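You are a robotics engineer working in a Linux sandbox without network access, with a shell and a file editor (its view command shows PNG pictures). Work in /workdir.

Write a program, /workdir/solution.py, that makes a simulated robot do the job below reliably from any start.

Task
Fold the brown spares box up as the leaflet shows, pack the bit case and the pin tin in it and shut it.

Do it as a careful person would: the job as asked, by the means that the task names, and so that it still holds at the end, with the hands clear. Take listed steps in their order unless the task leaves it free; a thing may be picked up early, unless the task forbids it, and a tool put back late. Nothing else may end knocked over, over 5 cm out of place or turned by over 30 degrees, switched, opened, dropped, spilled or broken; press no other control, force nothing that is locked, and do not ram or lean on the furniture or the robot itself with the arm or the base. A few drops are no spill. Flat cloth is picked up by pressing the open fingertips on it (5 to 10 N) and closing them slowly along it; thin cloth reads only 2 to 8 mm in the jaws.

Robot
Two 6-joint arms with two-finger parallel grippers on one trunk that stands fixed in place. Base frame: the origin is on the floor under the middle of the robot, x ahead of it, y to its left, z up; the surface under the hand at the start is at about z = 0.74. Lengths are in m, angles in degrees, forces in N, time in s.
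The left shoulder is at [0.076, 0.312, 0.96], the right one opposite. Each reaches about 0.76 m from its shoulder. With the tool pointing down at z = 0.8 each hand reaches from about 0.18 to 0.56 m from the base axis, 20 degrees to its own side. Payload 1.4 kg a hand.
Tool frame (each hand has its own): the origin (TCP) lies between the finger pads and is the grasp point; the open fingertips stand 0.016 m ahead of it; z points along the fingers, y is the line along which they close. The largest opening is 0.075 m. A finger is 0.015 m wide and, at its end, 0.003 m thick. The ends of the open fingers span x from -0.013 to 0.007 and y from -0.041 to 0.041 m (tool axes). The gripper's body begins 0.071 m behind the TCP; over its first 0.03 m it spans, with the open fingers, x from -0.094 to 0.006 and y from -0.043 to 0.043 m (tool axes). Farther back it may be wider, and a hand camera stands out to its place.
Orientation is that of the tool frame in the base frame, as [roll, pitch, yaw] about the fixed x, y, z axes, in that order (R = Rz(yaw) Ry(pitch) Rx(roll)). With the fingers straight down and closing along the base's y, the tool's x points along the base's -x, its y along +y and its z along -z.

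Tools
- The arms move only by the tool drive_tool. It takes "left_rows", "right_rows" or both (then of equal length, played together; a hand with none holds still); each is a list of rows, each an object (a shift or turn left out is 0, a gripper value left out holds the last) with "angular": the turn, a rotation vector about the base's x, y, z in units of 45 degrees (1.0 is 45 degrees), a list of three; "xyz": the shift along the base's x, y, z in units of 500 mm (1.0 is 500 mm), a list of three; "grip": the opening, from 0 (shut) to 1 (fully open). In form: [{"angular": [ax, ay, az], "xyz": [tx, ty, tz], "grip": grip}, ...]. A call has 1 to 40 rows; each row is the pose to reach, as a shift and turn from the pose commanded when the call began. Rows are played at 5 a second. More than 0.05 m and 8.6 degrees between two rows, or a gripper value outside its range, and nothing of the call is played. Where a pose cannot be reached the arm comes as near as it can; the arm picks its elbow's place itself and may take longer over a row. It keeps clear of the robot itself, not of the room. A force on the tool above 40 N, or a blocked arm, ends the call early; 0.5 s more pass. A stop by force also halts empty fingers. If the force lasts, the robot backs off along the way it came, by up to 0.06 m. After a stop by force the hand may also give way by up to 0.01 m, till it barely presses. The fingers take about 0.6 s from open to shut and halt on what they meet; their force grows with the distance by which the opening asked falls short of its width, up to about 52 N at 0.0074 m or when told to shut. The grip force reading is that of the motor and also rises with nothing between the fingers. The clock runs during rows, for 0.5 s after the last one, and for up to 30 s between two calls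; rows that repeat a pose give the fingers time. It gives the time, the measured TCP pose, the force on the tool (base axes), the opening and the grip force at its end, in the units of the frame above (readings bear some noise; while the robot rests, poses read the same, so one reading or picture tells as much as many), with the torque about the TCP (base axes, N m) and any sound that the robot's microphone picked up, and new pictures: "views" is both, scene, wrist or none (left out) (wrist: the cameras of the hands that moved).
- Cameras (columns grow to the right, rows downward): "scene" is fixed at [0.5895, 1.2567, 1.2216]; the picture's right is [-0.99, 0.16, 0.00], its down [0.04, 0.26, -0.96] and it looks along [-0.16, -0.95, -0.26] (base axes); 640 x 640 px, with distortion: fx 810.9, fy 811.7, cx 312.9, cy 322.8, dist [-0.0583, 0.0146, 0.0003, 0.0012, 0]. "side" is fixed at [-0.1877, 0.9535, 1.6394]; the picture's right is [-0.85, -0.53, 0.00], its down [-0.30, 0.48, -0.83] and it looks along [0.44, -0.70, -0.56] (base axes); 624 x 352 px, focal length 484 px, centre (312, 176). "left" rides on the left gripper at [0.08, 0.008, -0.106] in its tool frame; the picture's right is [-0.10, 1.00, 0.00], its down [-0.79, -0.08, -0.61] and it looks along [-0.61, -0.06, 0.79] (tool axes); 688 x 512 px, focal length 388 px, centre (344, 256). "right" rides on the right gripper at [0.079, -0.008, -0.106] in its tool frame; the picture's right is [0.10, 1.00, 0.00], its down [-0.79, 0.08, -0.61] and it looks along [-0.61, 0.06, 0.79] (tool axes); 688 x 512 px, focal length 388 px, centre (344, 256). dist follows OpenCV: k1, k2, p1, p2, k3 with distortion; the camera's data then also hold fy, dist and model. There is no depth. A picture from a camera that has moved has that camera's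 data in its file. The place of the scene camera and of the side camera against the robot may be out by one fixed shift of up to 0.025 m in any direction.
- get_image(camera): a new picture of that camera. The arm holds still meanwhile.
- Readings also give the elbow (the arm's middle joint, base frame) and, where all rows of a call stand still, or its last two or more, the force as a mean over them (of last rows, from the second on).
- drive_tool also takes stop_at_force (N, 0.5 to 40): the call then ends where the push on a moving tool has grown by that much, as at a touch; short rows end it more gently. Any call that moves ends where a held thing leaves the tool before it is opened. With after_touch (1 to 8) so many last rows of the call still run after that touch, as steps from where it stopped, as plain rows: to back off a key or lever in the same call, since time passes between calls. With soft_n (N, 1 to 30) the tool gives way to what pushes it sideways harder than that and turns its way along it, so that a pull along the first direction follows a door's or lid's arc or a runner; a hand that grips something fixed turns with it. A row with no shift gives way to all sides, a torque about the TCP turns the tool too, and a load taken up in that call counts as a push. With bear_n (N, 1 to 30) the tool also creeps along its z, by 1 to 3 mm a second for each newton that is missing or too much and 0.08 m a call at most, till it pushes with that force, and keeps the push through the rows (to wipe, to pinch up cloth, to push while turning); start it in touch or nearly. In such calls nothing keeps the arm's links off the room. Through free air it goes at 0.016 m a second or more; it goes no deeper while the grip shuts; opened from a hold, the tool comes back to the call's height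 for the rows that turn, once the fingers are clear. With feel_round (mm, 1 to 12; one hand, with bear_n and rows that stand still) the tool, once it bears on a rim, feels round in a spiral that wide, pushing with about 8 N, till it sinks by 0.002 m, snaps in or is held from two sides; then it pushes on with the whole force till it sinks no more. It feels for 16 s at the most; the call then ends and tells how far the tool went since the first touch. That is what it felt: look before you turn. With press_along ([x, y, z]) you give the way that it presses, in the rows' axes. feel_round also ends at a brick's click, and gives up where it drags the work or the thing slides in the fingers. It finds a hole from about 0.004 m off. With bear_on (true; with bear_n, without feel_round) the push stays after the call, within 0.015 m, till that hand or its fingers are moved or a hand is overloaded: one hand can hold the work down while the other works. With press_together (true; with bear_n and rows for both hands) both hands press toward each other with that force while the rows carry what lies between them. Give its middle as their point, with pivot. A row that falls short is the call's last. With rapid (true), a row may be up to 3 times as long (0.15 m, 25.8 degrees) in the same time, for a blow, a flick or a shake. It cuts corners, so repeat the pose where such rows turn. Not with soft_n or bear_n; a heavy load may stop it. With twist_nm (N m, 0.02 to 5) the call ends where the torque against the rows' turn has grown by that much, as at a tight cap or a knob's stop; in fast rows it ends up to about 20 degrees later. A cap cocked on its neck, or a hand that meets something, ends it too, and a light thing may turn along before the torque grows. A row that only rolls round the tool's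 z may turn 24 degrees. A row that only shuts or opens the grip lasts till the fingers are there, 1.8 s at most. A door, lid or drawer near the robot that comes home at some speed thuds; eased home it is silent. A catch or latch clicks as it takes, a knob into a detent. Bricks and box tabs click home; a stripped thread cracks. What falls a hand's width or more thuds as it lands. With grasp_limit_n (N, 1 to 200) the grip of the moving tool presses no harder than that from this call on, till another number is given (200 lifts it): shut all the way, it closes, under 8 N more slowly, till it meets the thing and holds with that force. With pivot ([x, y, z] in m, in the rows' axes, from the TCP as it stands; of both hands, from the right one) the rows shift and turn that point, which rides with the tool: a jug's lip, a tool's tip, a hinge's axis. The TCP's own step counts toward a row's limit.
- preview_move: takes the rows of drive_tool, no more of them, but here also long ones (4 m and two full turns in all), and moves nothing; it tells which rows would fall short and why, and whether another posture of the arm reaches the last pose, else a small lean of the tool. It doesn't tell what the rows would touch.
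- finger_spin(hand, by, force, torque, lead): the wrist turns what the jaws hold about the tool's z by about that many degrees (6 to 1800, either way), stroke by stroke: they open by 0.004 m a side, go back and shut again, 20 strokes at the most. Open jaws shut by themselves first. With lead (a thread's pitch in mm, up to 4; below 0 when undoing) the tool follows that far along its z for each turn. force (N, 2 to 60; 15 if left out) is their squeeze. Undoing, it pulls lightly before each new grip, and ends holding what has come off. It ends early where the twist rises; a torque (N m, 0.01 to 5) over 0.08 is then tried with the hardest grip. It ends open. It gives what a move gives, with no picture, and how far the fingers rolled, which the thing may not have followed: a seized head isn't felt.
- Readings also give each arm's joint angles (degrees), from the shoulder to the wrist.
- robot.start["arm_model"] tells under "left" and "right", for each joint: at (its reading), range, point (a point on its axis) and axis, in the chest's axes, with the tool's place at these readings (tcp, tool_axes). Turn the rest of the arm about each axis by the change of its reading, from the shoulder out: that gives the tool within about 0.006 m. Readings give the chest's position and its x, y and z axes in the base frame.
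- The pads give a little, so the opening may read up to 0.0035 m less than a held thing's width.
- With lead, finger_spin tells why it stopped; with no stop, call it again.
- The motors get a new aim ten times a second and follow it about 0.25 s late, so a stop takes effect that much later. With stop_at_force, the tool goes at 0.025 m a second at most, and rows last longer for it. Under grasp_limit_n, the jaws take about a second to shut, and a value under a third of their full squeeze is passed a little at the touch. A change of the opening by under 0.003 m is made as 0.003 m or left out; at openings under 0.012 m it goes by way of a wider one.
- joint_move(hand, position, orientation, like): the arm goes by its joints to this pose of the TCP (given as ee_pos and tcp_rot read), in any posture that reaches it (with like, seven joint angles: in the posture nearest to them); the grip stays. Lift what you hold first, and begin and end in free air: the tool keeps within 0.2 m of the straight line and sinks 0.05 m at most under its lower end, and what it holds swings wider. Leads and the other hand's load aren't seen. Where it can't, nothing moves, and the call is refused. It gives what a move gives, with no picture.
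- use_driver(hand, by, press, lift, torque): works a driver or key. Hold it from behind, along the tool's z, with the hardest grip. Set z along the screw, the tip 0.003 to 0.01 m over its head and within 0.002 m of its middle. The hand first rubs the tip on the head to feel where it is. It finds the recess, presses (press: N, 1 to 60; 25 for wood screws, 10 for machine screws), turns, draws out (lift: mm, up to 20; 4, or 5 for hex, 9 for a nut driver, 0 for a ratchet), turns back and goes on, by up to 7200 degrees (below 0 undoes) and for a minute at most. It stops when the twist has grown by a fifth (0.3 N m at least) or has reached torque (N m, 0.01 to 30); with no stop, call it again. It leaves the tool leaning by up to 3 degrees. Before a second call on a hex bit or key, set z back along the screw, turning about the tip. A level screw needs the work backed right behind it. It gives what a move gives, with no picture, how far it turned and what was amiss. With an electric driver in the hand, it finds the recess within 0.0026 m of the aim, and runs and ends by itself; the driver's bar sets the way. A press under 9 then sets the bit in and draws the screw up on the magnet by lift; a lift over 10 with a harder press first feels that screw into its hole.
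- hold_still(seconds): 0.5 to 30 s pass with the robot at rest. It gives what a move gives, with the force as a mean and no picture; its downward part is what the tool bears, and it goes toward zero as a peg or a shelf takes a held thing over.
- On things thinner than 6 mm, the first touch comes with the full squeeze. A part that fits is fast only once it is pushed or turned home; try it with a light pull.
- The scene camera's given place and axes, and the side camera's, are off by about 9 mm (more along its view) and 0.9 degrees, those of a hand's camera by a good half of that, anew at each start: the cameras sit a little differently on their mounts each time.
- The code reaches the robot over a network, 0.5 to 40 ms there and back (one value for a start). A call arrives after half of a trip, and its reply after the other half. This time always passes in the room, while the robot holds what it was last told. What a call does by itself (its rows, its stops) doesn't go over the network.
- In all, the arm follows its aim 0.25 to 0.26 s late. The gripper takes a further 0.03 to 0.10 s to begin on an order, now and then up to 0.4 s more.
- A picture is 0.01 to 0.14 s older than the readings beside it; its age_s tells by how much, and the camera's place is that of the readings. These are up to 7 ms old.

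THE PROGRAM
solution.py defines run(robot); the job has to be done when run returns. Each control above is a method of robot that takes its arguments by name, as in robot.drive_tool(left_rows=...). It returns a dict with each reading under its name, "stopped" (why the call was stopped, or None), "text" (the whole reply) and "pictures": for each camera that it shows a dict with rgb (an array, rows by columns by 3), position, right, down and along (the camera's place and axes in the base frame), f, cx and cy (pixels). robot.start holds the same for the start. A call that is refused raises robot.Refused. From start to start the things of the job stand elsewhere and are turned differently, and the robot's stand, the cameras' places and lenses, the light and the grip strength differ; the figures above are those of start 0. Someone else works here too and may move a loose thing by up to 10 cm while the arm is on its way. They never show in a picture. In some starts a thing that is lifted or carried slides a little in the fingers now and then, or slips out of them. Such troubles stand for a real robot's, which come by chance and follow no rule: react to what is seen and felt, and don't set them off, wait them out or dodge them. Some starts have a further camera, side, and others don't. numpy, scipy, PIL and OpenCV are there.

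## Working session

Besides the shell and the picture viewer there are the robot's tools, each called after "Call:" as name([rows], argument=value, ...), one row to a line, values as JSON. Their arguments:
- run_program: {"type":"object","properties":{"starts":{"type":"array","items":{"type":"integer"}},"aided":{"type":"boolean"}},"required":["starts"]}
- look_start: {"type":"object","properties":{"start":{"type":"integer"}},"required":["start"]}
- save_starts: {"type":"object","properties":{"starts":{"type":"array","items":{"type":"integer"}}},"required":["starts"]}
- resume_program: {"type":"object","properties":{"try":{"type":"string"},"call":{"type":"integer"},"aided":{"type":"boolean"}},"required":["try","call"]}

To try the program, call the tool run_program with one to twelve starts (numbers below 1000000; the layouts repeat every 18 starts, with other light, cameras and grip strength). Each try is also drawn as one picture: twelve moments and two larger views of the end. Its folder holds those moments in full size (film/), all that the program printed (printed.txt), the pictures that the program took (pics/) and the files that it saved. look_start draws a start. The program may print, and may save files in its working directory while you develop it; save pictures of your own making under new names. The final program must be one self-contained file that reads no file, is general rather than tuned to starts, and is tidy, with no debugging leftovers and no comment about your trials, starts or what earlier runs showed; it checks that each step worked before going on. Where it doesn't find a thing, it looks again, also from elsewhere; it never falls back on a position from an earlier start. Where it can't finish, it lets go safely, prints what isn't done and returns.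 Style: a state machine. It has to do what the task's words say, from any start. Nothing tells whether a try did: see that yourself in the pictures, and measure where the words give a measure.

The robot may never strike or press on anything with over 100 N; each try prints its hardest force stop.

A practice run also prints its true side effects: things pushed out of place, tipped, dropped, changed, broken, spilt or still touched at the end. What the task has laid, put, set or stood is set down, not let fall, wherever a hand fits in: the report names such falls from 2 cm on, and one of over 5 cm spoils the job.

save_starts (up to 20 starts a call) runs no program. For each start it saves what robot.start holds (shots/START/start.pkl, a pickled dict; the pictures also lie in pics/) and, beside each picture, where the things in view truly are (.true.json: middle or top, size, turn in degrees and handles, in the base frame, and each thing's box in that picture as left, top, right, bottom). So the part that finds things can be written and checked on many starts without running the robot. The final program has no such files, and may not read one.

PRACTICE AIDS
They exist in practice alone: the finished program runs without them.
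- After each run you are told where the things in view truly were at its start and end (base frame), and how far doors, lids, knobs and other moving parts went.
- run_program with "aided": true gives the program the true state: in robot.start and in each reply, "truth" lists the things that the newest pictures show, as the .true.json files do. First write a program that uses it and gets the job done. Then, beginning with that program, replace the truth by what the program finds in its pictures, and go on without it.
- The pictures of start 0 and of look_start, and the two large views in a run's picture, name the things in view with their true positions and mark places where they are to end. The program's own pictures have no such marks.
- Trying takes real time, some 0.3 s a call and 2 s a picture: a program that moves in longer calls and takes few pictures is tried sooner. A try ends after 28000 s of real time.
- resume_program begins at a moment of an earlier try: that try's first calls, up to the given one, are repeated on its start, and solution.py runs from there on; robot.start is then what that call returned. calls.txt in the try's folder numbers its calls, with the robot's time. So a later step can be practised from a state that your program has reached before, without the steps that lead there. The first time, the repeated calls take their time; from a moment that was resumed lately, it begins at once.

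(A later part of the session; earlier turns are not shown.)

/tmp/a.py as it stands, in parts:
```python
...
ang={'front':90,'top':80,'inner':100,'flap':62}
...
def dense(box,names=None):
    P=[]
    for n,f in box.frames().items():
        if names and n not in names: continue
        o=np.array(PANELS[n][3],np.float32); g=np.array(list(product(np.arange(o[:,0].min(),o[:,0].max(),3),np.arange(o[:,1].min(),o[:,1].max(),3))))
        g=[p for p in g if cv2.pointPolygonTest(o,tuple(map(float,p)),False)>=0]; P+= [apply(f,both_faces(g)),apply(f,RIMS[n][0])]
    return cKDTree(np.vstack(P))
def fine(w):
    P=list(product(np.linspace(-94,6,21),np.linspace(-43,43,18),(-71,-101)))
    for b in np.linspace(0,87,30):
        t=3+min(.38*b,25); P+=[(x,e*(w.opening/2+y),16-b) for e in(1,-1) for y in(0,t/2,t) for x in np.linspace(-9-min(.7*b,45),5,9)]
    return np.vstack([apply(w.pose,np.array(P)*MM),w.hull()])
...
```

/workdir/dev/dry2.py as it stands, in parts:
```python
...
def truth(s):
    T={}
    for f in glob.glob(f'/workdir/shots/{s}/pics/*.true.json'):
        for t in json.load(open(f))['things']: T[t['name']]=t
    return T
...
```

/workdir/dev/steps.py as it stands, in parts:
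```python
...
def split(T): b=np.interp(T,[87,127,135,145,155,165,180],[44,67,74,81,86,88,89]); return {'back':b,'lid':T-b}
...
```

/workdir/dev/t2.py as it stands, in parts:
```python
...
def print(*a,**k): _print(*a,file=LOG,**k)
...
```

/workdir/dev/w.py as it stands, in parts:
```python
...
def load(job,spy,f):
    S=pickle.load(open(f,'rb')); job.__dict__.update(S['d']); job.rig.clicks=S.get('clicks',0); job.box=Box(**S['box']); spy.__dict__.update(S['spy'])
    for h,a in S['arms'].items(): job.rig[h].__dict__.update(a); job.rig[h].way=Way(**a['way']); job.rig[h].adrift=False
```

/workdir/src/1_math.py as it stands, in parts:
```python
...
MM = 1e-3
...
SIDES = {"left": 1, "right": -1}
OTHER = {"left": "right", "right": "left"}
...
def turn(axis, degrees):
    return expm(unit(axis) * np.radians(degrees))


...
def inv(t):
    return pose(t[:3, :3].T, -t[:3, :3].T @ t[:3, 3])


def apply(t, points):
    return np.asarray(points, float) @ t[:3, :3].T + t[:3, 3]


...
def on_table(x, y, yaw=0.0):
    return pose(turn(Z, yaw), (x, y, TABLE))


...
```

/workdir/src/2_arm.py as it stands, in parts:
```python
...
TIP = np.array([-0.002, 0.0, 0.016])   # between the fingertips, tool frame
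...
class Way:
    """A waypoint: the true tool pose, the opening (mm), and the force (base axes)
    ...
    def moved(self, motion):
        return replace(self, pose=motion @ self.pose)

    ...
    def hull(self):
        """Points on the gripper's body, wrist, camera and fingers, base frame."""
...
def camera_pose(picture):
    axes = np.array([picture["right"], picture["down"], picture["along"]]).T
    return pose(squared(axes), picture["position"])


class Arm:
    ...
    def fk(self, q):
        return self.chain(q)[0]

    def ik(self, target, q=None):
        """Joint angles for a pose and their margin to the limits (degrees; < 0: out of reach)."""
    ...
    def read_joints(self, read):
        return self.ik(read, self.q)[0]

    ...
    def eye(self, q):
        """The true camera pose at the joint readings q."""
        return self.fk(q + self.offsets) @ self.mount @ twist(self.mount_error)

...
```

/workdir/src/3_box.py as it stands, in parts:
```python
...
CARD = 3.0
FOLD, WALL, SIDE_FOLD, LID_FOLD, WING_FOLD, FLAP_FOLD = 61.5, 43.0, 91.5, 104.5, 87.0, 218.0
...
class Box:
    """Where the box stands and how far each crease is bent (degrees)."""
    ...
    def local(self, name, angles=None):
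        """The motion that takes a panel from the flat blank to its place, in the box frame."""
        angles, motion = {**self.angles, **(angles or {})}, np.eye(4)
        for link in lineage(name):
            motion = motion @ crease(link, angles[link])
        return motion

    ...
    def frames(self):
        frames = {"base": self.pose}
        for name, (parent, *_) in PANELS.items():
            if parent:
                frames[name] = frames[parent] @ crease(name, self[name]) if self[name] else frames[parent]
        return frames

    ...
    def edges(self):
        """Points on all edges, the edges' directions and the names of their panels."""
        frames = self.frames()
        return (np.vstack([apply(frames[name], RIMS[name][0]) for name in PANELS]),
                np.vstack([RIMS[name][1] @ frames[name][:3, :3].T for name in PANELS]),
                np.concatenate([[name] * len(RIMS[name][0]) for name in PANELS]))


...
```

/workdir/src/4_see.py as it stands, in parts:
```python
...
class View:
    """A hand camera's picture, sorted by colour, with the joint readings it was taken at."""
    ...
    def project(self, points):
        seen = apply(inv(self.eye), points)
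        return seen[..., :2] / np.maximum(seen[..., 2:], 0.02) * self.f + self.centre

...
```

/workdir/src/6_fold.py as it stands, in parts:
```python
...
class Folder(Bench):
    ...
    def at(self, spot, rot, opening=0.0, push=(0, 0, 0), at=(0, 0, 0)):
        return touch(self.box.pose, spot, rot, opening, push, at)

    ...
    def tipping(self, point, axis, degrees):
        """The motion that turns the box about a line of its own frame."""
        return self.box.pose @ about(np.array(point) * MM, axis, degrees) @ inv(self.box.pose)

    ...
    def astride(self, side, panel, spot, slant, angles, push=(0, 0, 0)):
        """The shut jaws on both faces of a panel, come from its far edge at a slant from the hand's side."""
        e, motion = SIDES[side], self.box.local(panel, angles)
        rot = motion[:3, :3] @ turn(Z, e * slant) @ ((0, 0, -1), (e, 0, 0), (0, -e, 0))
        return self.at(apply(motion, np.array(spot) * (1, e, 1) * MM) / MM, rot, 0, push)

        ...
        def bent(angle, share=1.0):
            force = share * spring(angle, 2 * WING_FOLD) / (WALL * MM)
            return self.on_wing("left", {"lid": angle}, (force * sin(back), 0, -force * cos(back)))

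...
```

View /tmp/v.png

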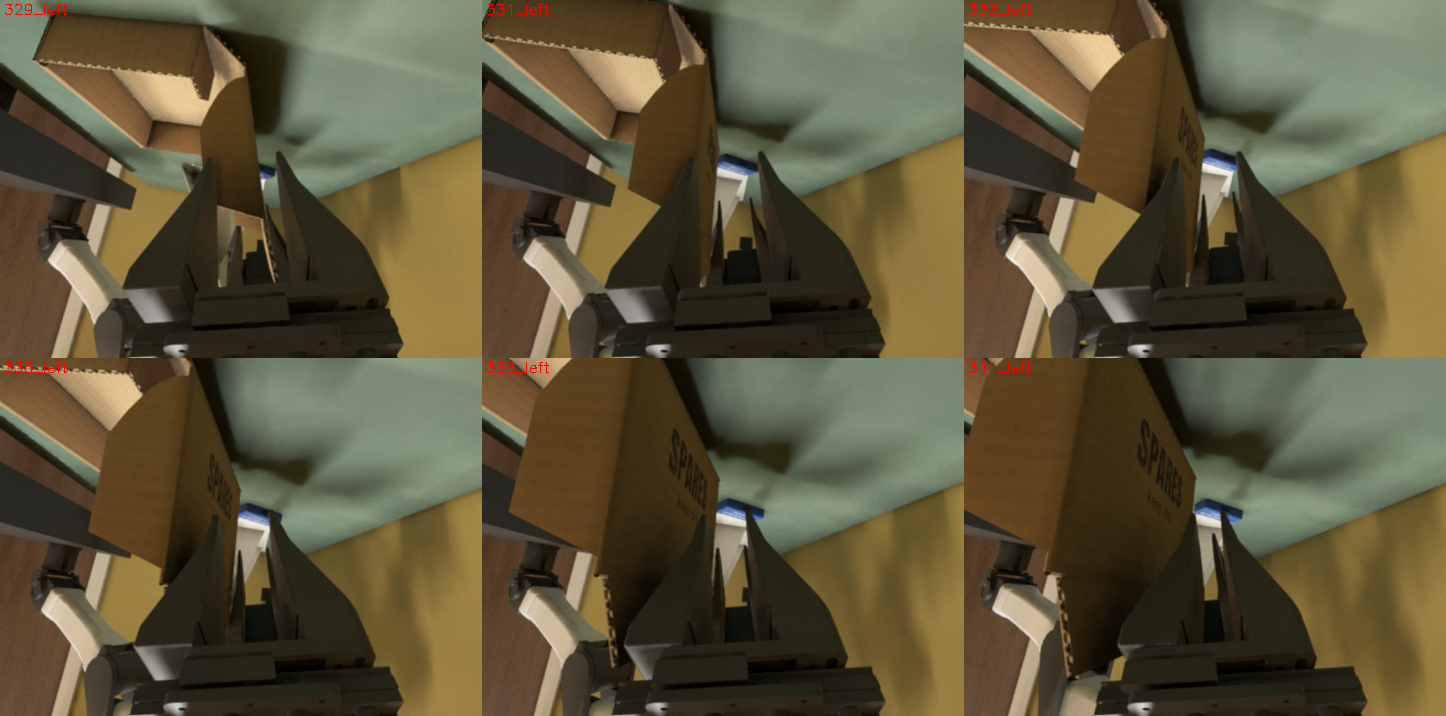

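```bash
cd /workdir; cat > /tmp/o.py <<'E'
import sys; A=sys.argv[1:]; __name__='x'; exec(open('/tmp/a.py').read())
run=glob.glob(f'/workdir/runs/{A[0]}*')[0]; S=pickle.load(open(f'{run}/state{A[1]}.pkl','rb'))
for h,a in S['arms'].items(): J.rig[h].__dict__.update(a)
box=Box(**S['box']); ims=[]
for n in A[2:]:
    d=json.load(open(f'{run}/pics/{n}.json')); d=d.get('camera',d) if isinstance(d.get('camera'),dict) else d
    rgb=cv2.imread(f'{run}/pics/{n}.png')[...,::-1]; pic={**d,'rgb':rgb}; arm=J.rig[n.split('_')[1]]
    v=View(pic,arm,arm.read_joints(camera_pose(pic)@inv(arm.mount))); im=rgb[...,::-1].copy()
    for p in v.project(box.edges()[0]): cv2.circle(im,tuple(int(x) for x in p),1,(255,0,255),-1)
    T=arm.fk(v.q+arm.offsets)
    for p in v.project(Way(T,35).hull()[124:]): cv2.circle(im,tuple(int(x) for x in p),2,(0,255,0),-1)
    ims.append(im)
cv2.imwrite('/tmp/v.png',np.hstack(ims))
E
python3 /tmp/o.py 080 277 329_left 331_left
```

```text
(no output)
```

View /tmp/v.png

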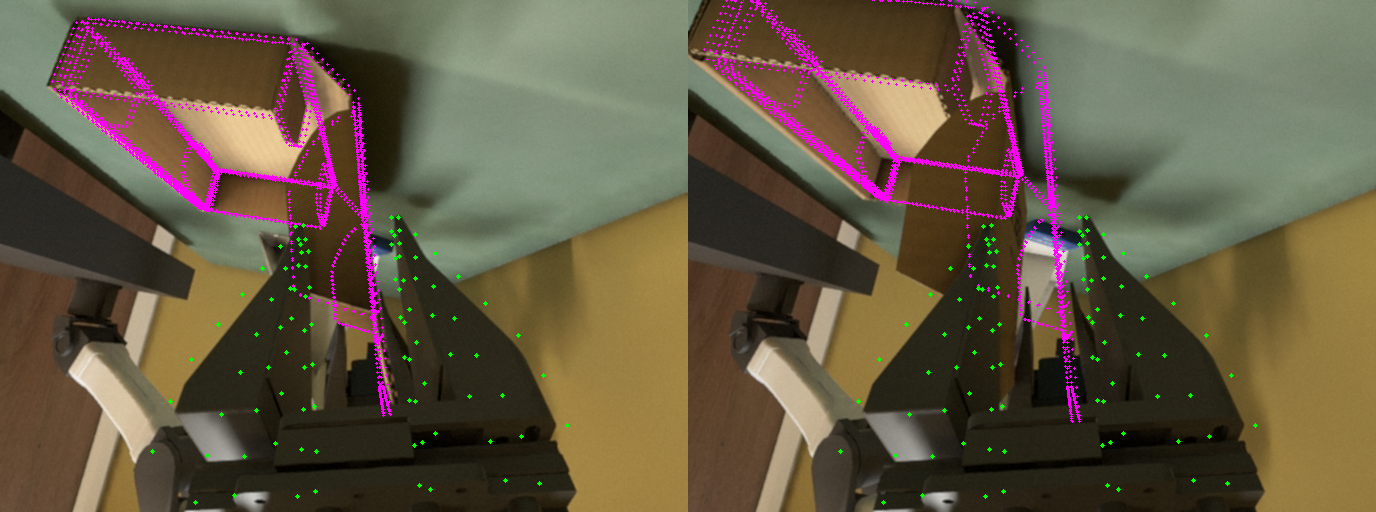

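```bash
cd /workdir; cat > /tmp/b.py <<'E'
__name__='x'; exec(open('/tmp/a.py').read())
ang.update({'flap':0,'left wing':78,'right wing':78,'back':40,'lid':33})
e=truth(12)['box leaflet']; E=on_table(*e['centre'][:2],e['yaw']+90)
easel=cKDTree(apply(E,np.array([(-.1+.58*z+d,y,z) for z in np.arange(0,.27,.01) for y in np.arange(-.21,.211,.01) for d in (0,.03,.06)])))
def jaws(side,v,behind,opening,roll,slant,s=66):
    e=SIDES[side]; m=J.box.local('lid'); rot=m[:3,:3]@turn(X,-e*roll)@turn(Z,e*slant)@((0,0,-1),(e,0,0),(0,-e,0))
    return J.at(apply(m,np.array((LID_FOLD+s,e*v,-behind))*MM)/MM,rot,opening,at=(0,e*opening/2,0))
for x in (.34,.32,.30):
  J.box=Box(on_table(x,.085,7)).bent(ang); t=dense(J.box)
  for roll,slant in product((0,20,28),(30,38)):
    o=[]
    for h in SIDES:
        W=[jaws(h,125,10,72,roll,slant),jaws(h,62,8,72,roll,slant),jaws(h,60,0,45,roll,slant)]
        o.append(([round(J.rig[h].ik(w.pose)[1]) for w in W],[round(t.query(fine(w))[0].min()*1e3) for w in W[:2]],round(easel.query(W[0].hull())[0].min()*1e3)))
    print(x,roll,slant,o)
w=jaws('left',60,0,45,28,38); print([apply(inv(J.box.frames()['lid'])@w.pose,TIP+[0,k*.0225,0])*1e3 for k in(1,-1)])
E
python3 /tmp/b.py
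```

```text
0.34 0 30 [([21, 25, 25], [29, 8], 395), ([8, 0, -90], [29, 8], 31)]
0.34 0 38 [([23, 30, 29], [33, 8], 412), ([16, 18, 16], [33, 8], 16)]
0.34 20 30 [([5, 8, 8], [29, 4], 397), ([-90, -90, -90], [29, 4], 49)]
0.34 20 38 [([1, 6, 6], [33, 6], 413), ([-90, -90, -90], [33, 6], 37)]
0.34 28 30 [([-1, 1, 1], [28, 2], 397), ([-90, -90, -90], [28, 2], 64)]
0.34 28 38 [([-7, -3, -3], [32, 6], 413), ([-90, -90, -90], [32, 6], 53)]
0.32 0 30 [([24, 29, 28], [29, 8], 397), ([15, 13, 11], [29, 8], 31)]
0.32 0 38 [([25, 33, 32], [33, 8], 414), ([22, 24, 23], [33, 8], 21)]
0.32 20 30 [([8, 12, 12], [29, 4], 398), ([-9, -90, -90], [29, 4], 40)]
0.32 20 38 [([5, 10, 10], [33, 6], 414), ([-10, -90, -90], [33, 6], 27)]
0.32 28 30 [([2, 6, 5], [28, 2], 399), ([-90, -90, -90], [28, 2], 50)]
0.32 28 38 [([-3, 2, 1], [32, 6], 414), ([-90, -90, -90], [32, 6], 39)]
0.3 0 30 [([26, 31, 31], [29, 8], 400), ([20, 20, 18], [29, 8], 33)]
0.3 0 38 [([28, 35, 35], [33, 8], 417), ([27, 30, 29], [33, 8], 20)]
0.3 20 30 [([11, 16, 15], [29, 4], 399), ([0, -3, -8], [29, 4], 40)]
0.3 20 38 [([8, 14, 14], [33, 6], 416), ([-1, 1, -2], [33, 6], 18)]
0.3 28 30 [([4, 9, 9], [28, 2], 400), ([-10, -90, -90], [28, 2], 42)]
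0.3 28 38 [([-2, 5, 5], [32, 6], 416), ([-14, -90, -90], [32, 6], 31)]
[array([170.5,  60. ,   0. ]), array([170.5,  81.1,  39.7])]
```

```bash
cd /workdir; cat > /tmp/b.py <<'E'
__name__='x'; exec(open('/tmp/a.py').read())
ang.update({'flap':0,'left wing':0,'right wing':0,'back':40,'lid':33})
J.box=Box(on_table(.336,.085,7)).bent(ang)
def wing(side,a,slant,r,s,tilt): return J.astride(side,side+' wing',(LID_FOLD+s,WING_FOLD+r,CARD/2),slant,{side+' wing':a}).moved(tilt)
for T,slant,r,s in ((92,38,20,70),(92,38,24,70),(92,30,24,74),(92,25,24,78),(100,25,24,78),(100,15,24,78),(92,15,24,78)):
    tilt=J.tipping((-63,0,0),Y,73-T); t=dense(J.box.at(tilt@J.box.pose),['lid','flap']); print(T,slant,r,s)
    for h,oa in (('left',0),('right',62)):
        o=[]; q=None; oth=wing(OTHER[h],oa,slant,r,s,tilt); O=cKDTree(fine(oth)); M={}
        for a in np.arange(0,161,2):
            q,m=J.rig[h].ik(wing(h,a,slant,r,s,tilt).pose,q); M[a]=m
            if m<-60: q=None
        for a in (138,146,154,160):
            w=wing(h,a,slant,r,s,tilt); o.append((a,round(M[a]),round(t.query(fine(w))[0].min()*1e3),round(O.query(fine(w))[0].min()*1e3)))
        print('  ',h,'m0',round(J.rig[h].ik(wing(h,0,slant,r,s,np.eye(4)).pose)[1]),'min',round(min(M[a] for a in M if a<=138)),o)
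E
python3 /tmp/b.py
```

```text
92 38 20 70
   left m0 22 min 27 [(138, 27, 1, 62), (146, 17, 0, 43), (154, 7, 0, 26), (160, 0, 0, 22)]
   right m0 9 min 12 [(138, 12, 1, 36), (146, -1, 0, 18), (154, -90, 0, 3), (160, -90, 0, 1)]
92 38 24 70
   left m0 21 min 26 [(138, 26, 0, 64), (146, 16, 0, 45), (154, 6, 0, 27), (160, 0, 0, 22)]
   right m0 9 min 11 [(138, 11, 0, 35), (146, -2, 0, 16), (154, -90, 0, 3), (160, -90, 0, 3)]
92 30 24 74
   left m0 18 min 31 [(138, 31, 0, 58), (146, 21, 1, 45), (154, 12, 0, 38), (160, 6, 0, 26)]
   right m0 -90 min 12 [(138, 12, 0, 36), (146, 3, 1, 15), (154, -9, 0, 10), (160, -90, 0, 4)]
92 25 24 78
   left m0 16 min 30 [(138, 30, 0, 57), (146, 24, 0, 41), (154, 16, 0, 28), (160, 9, 0, 21)]
   right m0 -90 min 12 [(138, 12, 0, 40), (146, 4, 0, 18), (154, -5, 0, 3), (160, -14, 1, 3)]
100 25 24 78
   left m0 16 min 28 [(138, 28, 0, 57), (146, 19, 0, 41), (154, 10, 0, 28), (160, 3, 0, 21)]
   right m0 -90 min 21 [(138, 21, 0, 40), (146, 14, 0, 18), (154, 6, 0, 3), (160, -1, 1, 3)]
100 15 24 78
   left m0 12 min 34 [(138, 34, 0, 42), (146, 26, 1, 26), (154, 17, 0, 11), (160, 11, 0, 4)]
   right m0 -90 min 22 [(138, 22, 0, 44), (146, 19, 1, 27), (154, 12, 0, 14), (160, 6, 0, 14)]
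92 15 24 78
   left m0 12 min 29 [(138, 29, 0, 42), (146, 26, 1, 26), (154, 22, 0, 11), (160, 16, 0, 4)]
   right m0 -90 min 12 [(138, 12, 0, 44), (146, 8, 1, 27), (154, 3, 0, 14), (160, 0, 0, 14)]
```

```bash
cd /workdir; ls; ls src dev; wc -l src/*; ls runs | tail -8
```

```text
dev
pics
runs
shots
solution.py
src
start0
dev:
6_fold_forks.py
__pycache__
b.sh
calfit.py
cfg.py
collect.py
d.py
dry.py
dry2.py
e.py
flat.py
go.sh
kin.py
lib0.py
mk.sh
mont.py
off.py
ov.py
p1_math.py
p2_arm.py
p3_box.py
prev.py
split.py
steps.py
t1.py
t2.py
top.py
w.py
x_rig.py
z.py

src:
1_math.py
2_arm.py
3_box.py
4_see.py
5_base.py
6_fold.py
7_pack.py
8_job.py
  126 src/1_math.py
  238 src/2_arm.py
  118 src/3_box.py
  196 src/4_see.py
  245 src/5_base.py
  447 src/6_fold.py
  161 src/7_pack.py
  122 src/8_job.py
 1653 total
073_start12
074_start12
075_start12
076_start12
077_start12
078_start12
079_start12
080_start12
```

```bash
cd /workdir; cat src/1_math.py src/2_arm.py src/3_box.py
```

```text
"""Fold the spares box, pack the bit case and the pin tin in it and shut it.

The hand cameras are calibrated on the flat blank and then follow a hinged model
of the box. The job is a state machine: every state has a test on what was last
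seen and felt, and the first state whose test fails is the one to run.
"""
import re
from collections import Counter
from contextlib import suppress
from dataclasses import dataclass, field, replace
from functools import partial
from itertools import islice, product
from typing import Callable

import cv2
import numpy as np
from scipy.ndimage import map_coordinates
from scipy.optimize import least_squares
from scipy.spatial import cKDTree
from scipy.spatial.transform import Rotation

MM = 1e-3
TABLE = 0.74
SIDES = {"left": 1, "right": -1}
OTHER = {"left": "right", "right": "left"}
X, Y, Z = np.eye(3)
DOWN = np.diag([-1.0, 1.0, -1.0])


class Trouble(Exception):
    """A step did not go as planned."""


# ---------------------------------------------------------------- geometry

def unit(v):
    v = np.asarray(v, float)
    return v / np.linalg.norm(v)


def sin(degrees):
    return np.sin(np.radians(degrees))


def cos(degrees):
    return np.cos(np.radians(degrees))


def bearing(v):
    return np.degrees(np.arctan2(v[1], v[0]))


def wrap(degrees):
    return (degrees + 180) % 360 - 180


def expm(v):
    """Rotation matrix of a rotation vector."""
    return cv2.Rodrigues(np.array(v, float))[0]


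def logm(r):
    return Rotation.from_matrix(r).as_rotvec()


def turn(axis, degrees):
    return expm(unit(axis) * np.radians(degrees))


def squared(m):
    u, _, v = np.linalg.svd(m)
    return u @ v


def pose(r=None, p=(0, 0, 0)):
    t = np.eye(4)
    if r is not None:
        t[:3, :3] = r
    t[:3, 3] = p
    return t


def inv(t):
    return pose(t[:3, :3].T, -t[:3, :3].T @ t[:3, 3])


def apply(t, points):
    return np.asarray(points, float) @ t[:3, :3].T + t[:3, 3]


def twist(x):
    return pose(expm(x[3:6]), x[:3])


def about(point, axis, degrees):
    """The motion that turns space about a line."""
    r = turn(axis, degrees)
    return pose(r, point - r @ point)


def blend(a, b, s):
    r = expm(s * logm(b[:3, :3] @ a[:3, :3].T)) @ a[:3, :3]
    return pose(r, a[:3, 3] + s * (b[:3, 3] - a[:3, 3]))


def gap(a, b):
    """Distance (m) and angle (degrees) between two poses."""
    return (np.linalg.norm(a[:3, 3] - b[:3, 3]),
            np.degrees(np.linalg.norm(logm(a[:3, :3] @ b[:3, :3].T))))


def on_table(x, y, yaw=0.0):
    return pose(turn(Z, yaw), (x, y, TABLE))


def yaw_of(t):
    return bearing(t[:2, 0])


def hand(heading, lean=0.0, toward=None):
    """Tool orientation: fingers down, the camera looking along `heading`, then
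    leant so that the tips point `lean` degrees to the bearing `toward`."""
    axis = np.cross(turn(Z, heading if toward is None else toward) @ X, Z)
    return turn(axis, lean) @ turn(Z, heading) @ DOWN


# ---------------------------------------------------------------- arms

JOINTS = [0, 1, 3, 4, 5, 6]
JOINT_STIFFNESS = np.array([80.0, 80.0, 80.0, 10.0, 10.0, 10.0])  # N m / rad
JOINT_PLAY = 0.004                     # rad by which friction makes a joint trail
WIDE = 75.0                            # the largest opening, mm
FULL_GRIP = 200                        # lifts the limit on the grip's force
TIP = np.array([-0.002, 0.0, 0.016])   # between the fingertips, tool frame
PLATFORM = (0.19, 0.855)               # the robot's deck lies behind this x and below this z


@dataclass(frozen=True)
class Way:
    """A waypoint: the true tool pose, the opening (mm), and the force (base axes)
    that the tool is to exert at `point` (tool frame)."""
    pose: np.ndarray
    opening: float = 0.0
    push: np.ndarray = field(default_factory=lambda: np.zeros(3))
    point: np.ndarray = field(default_factory=TIP.copy)

    def moved(self, motion):
        return replace(self, pose=motion @ self.pose)

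    def up(self, mm):
        return self.moved(pose(p=Z * mm * MM))

    def back(self, mm):
        return replace(self, pose=self.pose @ pose(p=-Z * mm * MM))

    def opened(self, mm):
        return replace(self, opening=mm)

    def pressing(self, newtons):
        return replace(self, push=-Z * newtons)

    def toward(self, other, s):
        return Way(blend(self.pose, other.pose, s), self.opening + s * (other.opening - self.opening),
                   self.push + s * (other.push - self.push), self.point + s * (other.point - self.point))

    def hull(self):
        """Points on the gripper's body, wrist, camera and fingers, base frame."""
        points = list(product(np.linspace(-94, 6, 7), np.linspace(-43, 43, 6), (-71, -101)))
        points += [(32 * cos(a), 32 * sin(a), z) for a in range(0, 360, 45) for z in (-120, -150, -180, -210)]
        points += product((65, 95), (-15, 15), (-121, -91))
        for back in np.linspace(0, 87, 8):
            thick = 3 + min(0.38 * back, 25)
            points += [(x, e * (self.opening / 2 + y), 16 - back) for e in (1, -1) for y in (0, thick)
                       for x in np.linspace(-8 - min(0.7 * back, 45), 5, 3)]
        return apply(self.pose, np.array(points) * MM)


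def touch(frame, spot, rot, opening=0.0, push=(0, 0, 0), at=(0, 0, 0)):
    """The waypoint that brings the point `at` (mm from between the fingertips, tool axes)
    to `spot` (mm). Spot, orientation and push are given in `frame`."""
    point = TIP + np.array(at) * MM
    return Way(frame @ pose(rot, np.array(spot) * MM - rot @ point), opening, frame[:3, :3] @ push, point)


def camera_pose(picture):
    axes = np.array([picture["right"], picture["down"], picture["along"]]).T
    return pose(squared(axes), picture["position"])


class Arm:
    """One arm: its kinematics, its calibration and what it was last told.
    `read` poses are those of the motors, `true` poses are calibrated."""

    def __init__(self, start, side):
        self.side, self.sign = side, SIDES[side]
        model, chest = start["arm_model"][side], np.array(start["chest position"])
        self.q0 = np.radians(np.array(model["at"])[JOINTS])
        self.limits = np.radians(np.array(model["range"])[JOINTS])
        self.points = np.array(model["point"])[JOINTS] + chest
        self.axes = np.array([unit(a) for a in np.array(model["axis"])[JOINTS]])
        self.tool0 = pose(squared(np.array(model["tool_axes"]).T), model["tcp"] + chest)
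        self.offsets, self.mount_error = np.zeros(6), np.zeros(6)
        self.take(start)
        self.mount = inv(self.read) @ camera_pose(start["pictures"][side])
        self.settle()

    def take(self, reply):
        key = self.side + "_"
        rot = Rotation.from_euler("xyz", reply[key + "tcp_rot"], degrees=True)
        self.read = pose(rot.as_matrix(), reply[key + "ee_pos"])
        self.joints = list(reply[key + "joint angles"])
        self.q = np.radians(np.array(self.joints)[JOINTS])
        self.opening = reply[key + "grip_width"] / MM

    def settle(self):
        """Take the measured pose as the commanded one."""
        self.command, self.way, self.adrift = self.read, Way(self.tool, self.opening), False
        self.aim, self.lead = self.ik(self.way.pose, self.q)[0], np.zeros(6)

    def chain(self, q):
        """Tool pose, joint axes and joint points for joint angles q."""
        r, p, axes, points = np.eye(3), np.zeros(3), [], []
        for axis, point, angle in zip(self.axes, self.points, q - self.q0):
            axes.append(r @ axis)
            points.append(r @ point + p)
            step = expm(axis * angle)
            p = p + r @ (point - step @ point)
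            r = r @ step
        return pose(r, p) @ self.tool0, np.array(axes), np.array(points)

    def fk(self, q):
        return self.chain(q)[0]

    def ik(self, target, q=None):
        """Joint angles for a pose and their margin to the limits (degrees; < 0: out of reach)."""
        if q is None:
            q = [-self.sign * np.radians(self.facing(target[:3, 3])), 0.6, 1.0, 1.0, 1.57, 0.0]
        q, weight = np.array(q, float), np.array([1, 1, 1, 0.2, 0.2, 0.2])
        for _ in range(25):
            t, axes, points = self.chain(q)
            error = np.r_[target[:3, 3] - t[:3, 3], logm(target[:3, :3] @ t[:3, :3].T)]
            if np.abs(error).max() < 2e-5:
                q[5] = np.radians(wrap(np.degrees(q[5])))
                read = q - self.offsets
                return q, np.degrees(min((read - self.limits[:, 0]).min(), (self.limits[:, 1] - read).min()))
            jac = np.vstack([np.cross(axes, t[:3, 3] - points).T, axes.T]) * weight[:, None]
            step = np.linalg.solve(jac.T @ jac + 1e-6 * np.eye(6), jac.T @ (error * weight))
            q += step * min(1, 0.5 / np.abs(step).max())
        return q, -90.0

    def facing(self, point):
        """The bearing of a point from the arm's foot."""
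        return bearing(point[:2] - self.points[0, :2])

    def read_joints(self, read):
        return self.ik(read, self.q)[0]

    @property
    def tool(self):
        return self.fk(self.read_joints(self.read) + self.offsets)

    def eye(self, q):
        """The true camera pose at the joint readings q."""
        return self.fk(q + self.offsets) @ self.mount @ twist(self.mount_error)

    def commands(self, ways):
        """The poses to command along these waypoints: the soft joints are led by
        their play and wound up by the torque that the push takes."""
        poses, aim, lead = [], self.aim, self.lead
        for way in ways:
            q, margin = self.ik(way.pose, aim)
            if margin < -5:
                raise Trouble(f"the {self.side} hand cannot reach")
            lead, aim = np.clip(lead + 2 * (q - aim), -JOINT_PLAY, JOINT_PLAY), q
            t, axes, points = self.chain(q)
            torque = (np.cross(apply(t, way.point) - points, way.push) * axes).sum(1)
            poses.append((self.fk(q + lead - self.offsets + torque / JOINT_STIFFNESS), way, aim, lead))
        return poses

    def row(self, command, opening):
        return {"xyz": list((command[:3, 3] - self.command[:3, 3]) / 0.5),
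                "angular": list(np.degrees(logm(command[:3, :3] @ self.command[:3, :3].T)) / 45),
                "grip": float(np.clip(opening / WIDE, 0, 1))}


class Rig:
    """Both arms, moved along waypoints."""

    def __init__(self, robot):
        self.robot, self.clicks = robot, 0
        self.arms = {side: Arm(robot.start, side) for side in SIDES}

    def __getitem__(self, side):
        return self.arms[side]

    def rows(self, paths, speed, spin):
        """Waypoints at 5 a second; hands pass their n-th waypoints together."""
        now, rows = {side: self[side].way for side in paths}, {side: [] for side in paths}
        for i in range(max(map(len, paths.values()))):
            then, seconds = {side: path[min(i, len(path) - 1)] for side, path in paths.items()}, 0.2
            for a, b in zip(now.values(), then.values()):
                distance, angle = gap(a.pose, b.pose)
                seconds = max(seconds, distance / speed, angle / spin, abs(a.opening - b.opening) / 125,
                              np.linalg.norm(a.push - b.push) / 12.5)
            count = int(np.ceil(seconds * 5 - 1e-6))
            for side in paths:
                rows[side] += [now[side].toward(then[side], (j + 1) / count) for j in range(count)]
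            now = then
        return rows

    def play(self, paths, speed=0.1, spin=35, hold=0.2, carrying=False, **options):
        """Move along the paths (side -> waypoints) and rest for `hold` seconds."""
        todo = self.rows(paths, speed, spin)
        todo = {side: self[side].commands(ways + ways[-1:] * round(hold * 5)) for side, ways in todo.items()}
        while count := min(40, *map(len, todo.values())):
            rows = {side + "_rows": [self[side].row(step[0], step[1].opening) for step in steps[:count]]
                    for side, steps in todo.items()}
            reply = self.call(self.robot.drive_tool, **rows, **options)
            lost = not carrying and re.search(r"row (\d+).*held thing left", reply["stopped"] or "")
            if reply["stopped"] and not lost:
                raise Trouble(reply["stopped"])
            self.note_shortfall(reply["text"])
            # Card also leaves the jaws by design, so the move goes on and its caller reads the opening.
            count = min(count, int(lost.group(1))) if lost else count
            for side, steps in todo.items():
                arm = self[side]
                arm.command, arm.way, arm.aim, arm.lead = steps[count - 1]
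                if lost:
                    arm.command = arm.read
                del steps[:count]

    def note_shortfall(self, text):
        """Rows may fall a little short; the hand's command is then to be taken anew."""
        for side, report in re.findall(r"(left|right) hand out of reach(.*)", text):
            misses = np.array(re.findall(r"short by ([\d.]+) m and ([\d.]+)", report), float)
            if not len(misses) or (misses > (0.008, 5)).any():
                raise Trouble(f"the {side} hand fell short")
            self[side].adrift = True

    def call(self, control, **arguments):
        try:
            reply = control(**arguments)
        except self.robot.Refused as refusal:
            raise Trouble(f"refused: {refusal}")
        for arm in self.arms.values():
            arm.take(reply)
        self.clicks += "click" in reply["text"]
        return reply

    def relax(self, *sides):
        """Command the hands to where they are, so that they don't push and their commands are known."""
        for side in sides:
            arm = self[side]
            read, angles = arm.read, Rotation.from_matrix(arm.read[:3, :3]).as_euler("xyz", degrees=True)
            self.call(self.robot.joint_move, hand=side, position=list(read[:3, 3]), orientation=list(angles),
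                      like=arm.joints)
            arm.settle()
            arm.command = read

    def view(self, side):
        arm, picture = self[side], self.robot.get_image(camera=side)["pictures"][side]
        return View(picture, arm, arm.read_joints(camera_pose(picture) @ inv(arm.mount)))


# ---------------------------------------------------------------- the box
# Box frame: u toward the lid, v to the left, z up from the table; mm on the flat blank.

CARD = 3.0
FOLD, WALL, SIDE_FOLD, LID_FOLD, WING_FOLD, FLAP_FOLD = 61.5, 43.0, 91.5, 104.5, 87.0, 218.0
EAR_FOLD, INNER_FOLD = 58.2, -111.3


def mirrored(half):
    return half + [(u, -v) for u, v in half[::-1]]


def blank():
    """Panel name -> (parent, point on the crease, axis of the crease, outline); parents come first."""
    panels = {
        "base": (None, None, None, mirrored([(-FOLD, SIDE_FOLD), (FOLD, SIDE_FOLD)])),
        "front": ("base", (-FOLD, 0), Y, mirrored([(-104.6, 93.2), (-FOLD, 93.2)])),
        "top": ("front", (-104.6, 0), Y, mirrored([(INNER_FOLD, 89.0), (-104.6, 89.4)])),
        "inner": ("top", (INNER_FOLD, 0), Y, mirrored([(-152.4, 86.3), (INNER_FOLD, 89.0)])),
        "back": ("base", (FOLD, 0), -Y, mirrored([(FOLD, 91.8), (LID_FOLD, 91.8)])),
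        "lid": ("back", (LID_FOLD, 0), -Y, mirrored([(LID_FOLD, 87.3), (FLAP_FOLD, 87.6)])),
        "flap": ("lid", (FLAP_FOLD, 0), -Y, mirrored([(FLAP_FOLD, 82.5), (253.1, 70.6)])),
    }
    for side, e in SIDES.items():
        for name, parent, (u0, v0), axis, outline in (
                (" tab", "inner", (-152.4, 0), Y, [(-152.4, 33), (-155.4, 35), (-155.4, 66), (-152.4, 68)]),
                (" side", "base", (0, SIDE_FOLD), e * X,
                 [(-EAR_FOLD, SIDE_FOLD), (-EAR_FOLD, 135), (EAR_FOLD, 135), (EAR_FOLD, SIDE_FOLD)]),
                (" front ear", side + " side", (-EAR_FOLD, 0), Y,
                 [(-EAR_FOLD, 95.1), (-114, 95.1), (-114, 123), (-93.8, 133.1), (-EAR_FOLD, 133.1)]),
                (" back ear", side + " side", (EAR_FOLD, 0), -Y,
                 [(EAR_FOLD, 133), (89, 133), (108.9, 122.9), (108.9, 95), (EAR_FOLD, 95)]),
                (" wing", "lid", (0, WING_FOLD), e * X, [(110.6, 87), (112.6, 94.4), (118, 102.2), (129.4, 111.6),
                                                         (149.2, 122.3), (197.8, 122.3), (211.3, 87)])):
            panels[side + name] = (parent, (u0, e * v0), axis, [(u, e * v) for u, v in outline])
    return panels


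def both_faces(points):
    return np.array([(u, v, z) for z in (0, CARD) for u, v in points]) * MM


def rim(outline, spacing=4.0):
    """Points along a panel's edges, on both its faces, and the edges' directions."""
    points, directions = [], []
    for a, b in zip(np.array(outline), np.roll(outline, -1, 0)):
        length = np.linalg.norm(b - a)
        for s in np.linspace(3, length - 3, int(length / spacing)) if length > 7 else ():
            points.append(a + (b - a) * s / length)
            directions.append(np.r_[(b - a) / length, 0])
    return both_faces(points), np.array(directions * 2)


PANELS = blank()
CORNERS = {name: both_faces(panel[3]) for name, panel in PANELS.items()}
RIMS = {name: rim(panel[3]) for name, panel in PANELS.items()}


def lineage(name):
    """The creases between the base and a panel."""
    return [] if name == "base" else lineage(PANELS[name][0]) + [name]


def crease(name, angle):
    _, point, axis, _ = PANELS[name]
    return about(np.r_[point, CARD / 2] * MM, axis, angle)


@dataclass(frozen=True)
class Box:
    """Where the box stands and how far each crease is bent (degrees)."""
    pose: np.ndarray
    angles: dict = field(default_factory=lambda: dict.fromkeys(PANELS, 0.0))

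    def __getitem__(self, name):
        return self.angles[name]

    def at(self, where):
        return replace(self, pose=where)

    def bent(self, angles):
        return replace(self, angles={**self.angles, **angles})

    def local(self, name, angles=None):
        """The motion that takes a panel from the flat blank to its place, in the box frame."""
        angles, motion = {**self.angles, **(angles or {})}, np.eye(4)
        for link in lineage(name):
            motion = motion @ crease(link, angles[link])
        return motion

    def on(self, name, point, angles=None):
        """Where a point of the blank (mm) lies in the box frame, and its panel's inward normal."""
        motion = self.local(name, angles)
        return apply(motion, np.array(point) * MM) / MM, motion[:3, 2]

    def frames(self):
        frames = {"base": self.pose}
        for name, (parent, *_) in PANELS.items():
            if parent:
                frames[name] = frames[parent] @ crease(name, self[name]) if self[name] else frames[parent]
        return frames

    def solids(self):
        return [apply(frame, CORNERS[name]) for name, frame in self.frames().items()]

    def edges(self):
        """Points on all edges, the edges' directions and the names of their panels."""
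        frames = self.frames()
        return (np.vstack([apply(frames[name], RIMS[name][0]) for name in PANELS]),
                np.vstack([RIMS[name][1] @ frames[name][:3, :3].T for name in PANELS]),
                np.concatenate([[name] * len(RIMS[name][0]) for name in PANELS]))


def spring(angle, length=186.0):
    """The torque (N m) that bends a fresh crease of this length (mm) so far."""
    return 0.0046 * length / 186 * (min(angle, 15) + 0.35 * max(0, angle - 15))
```

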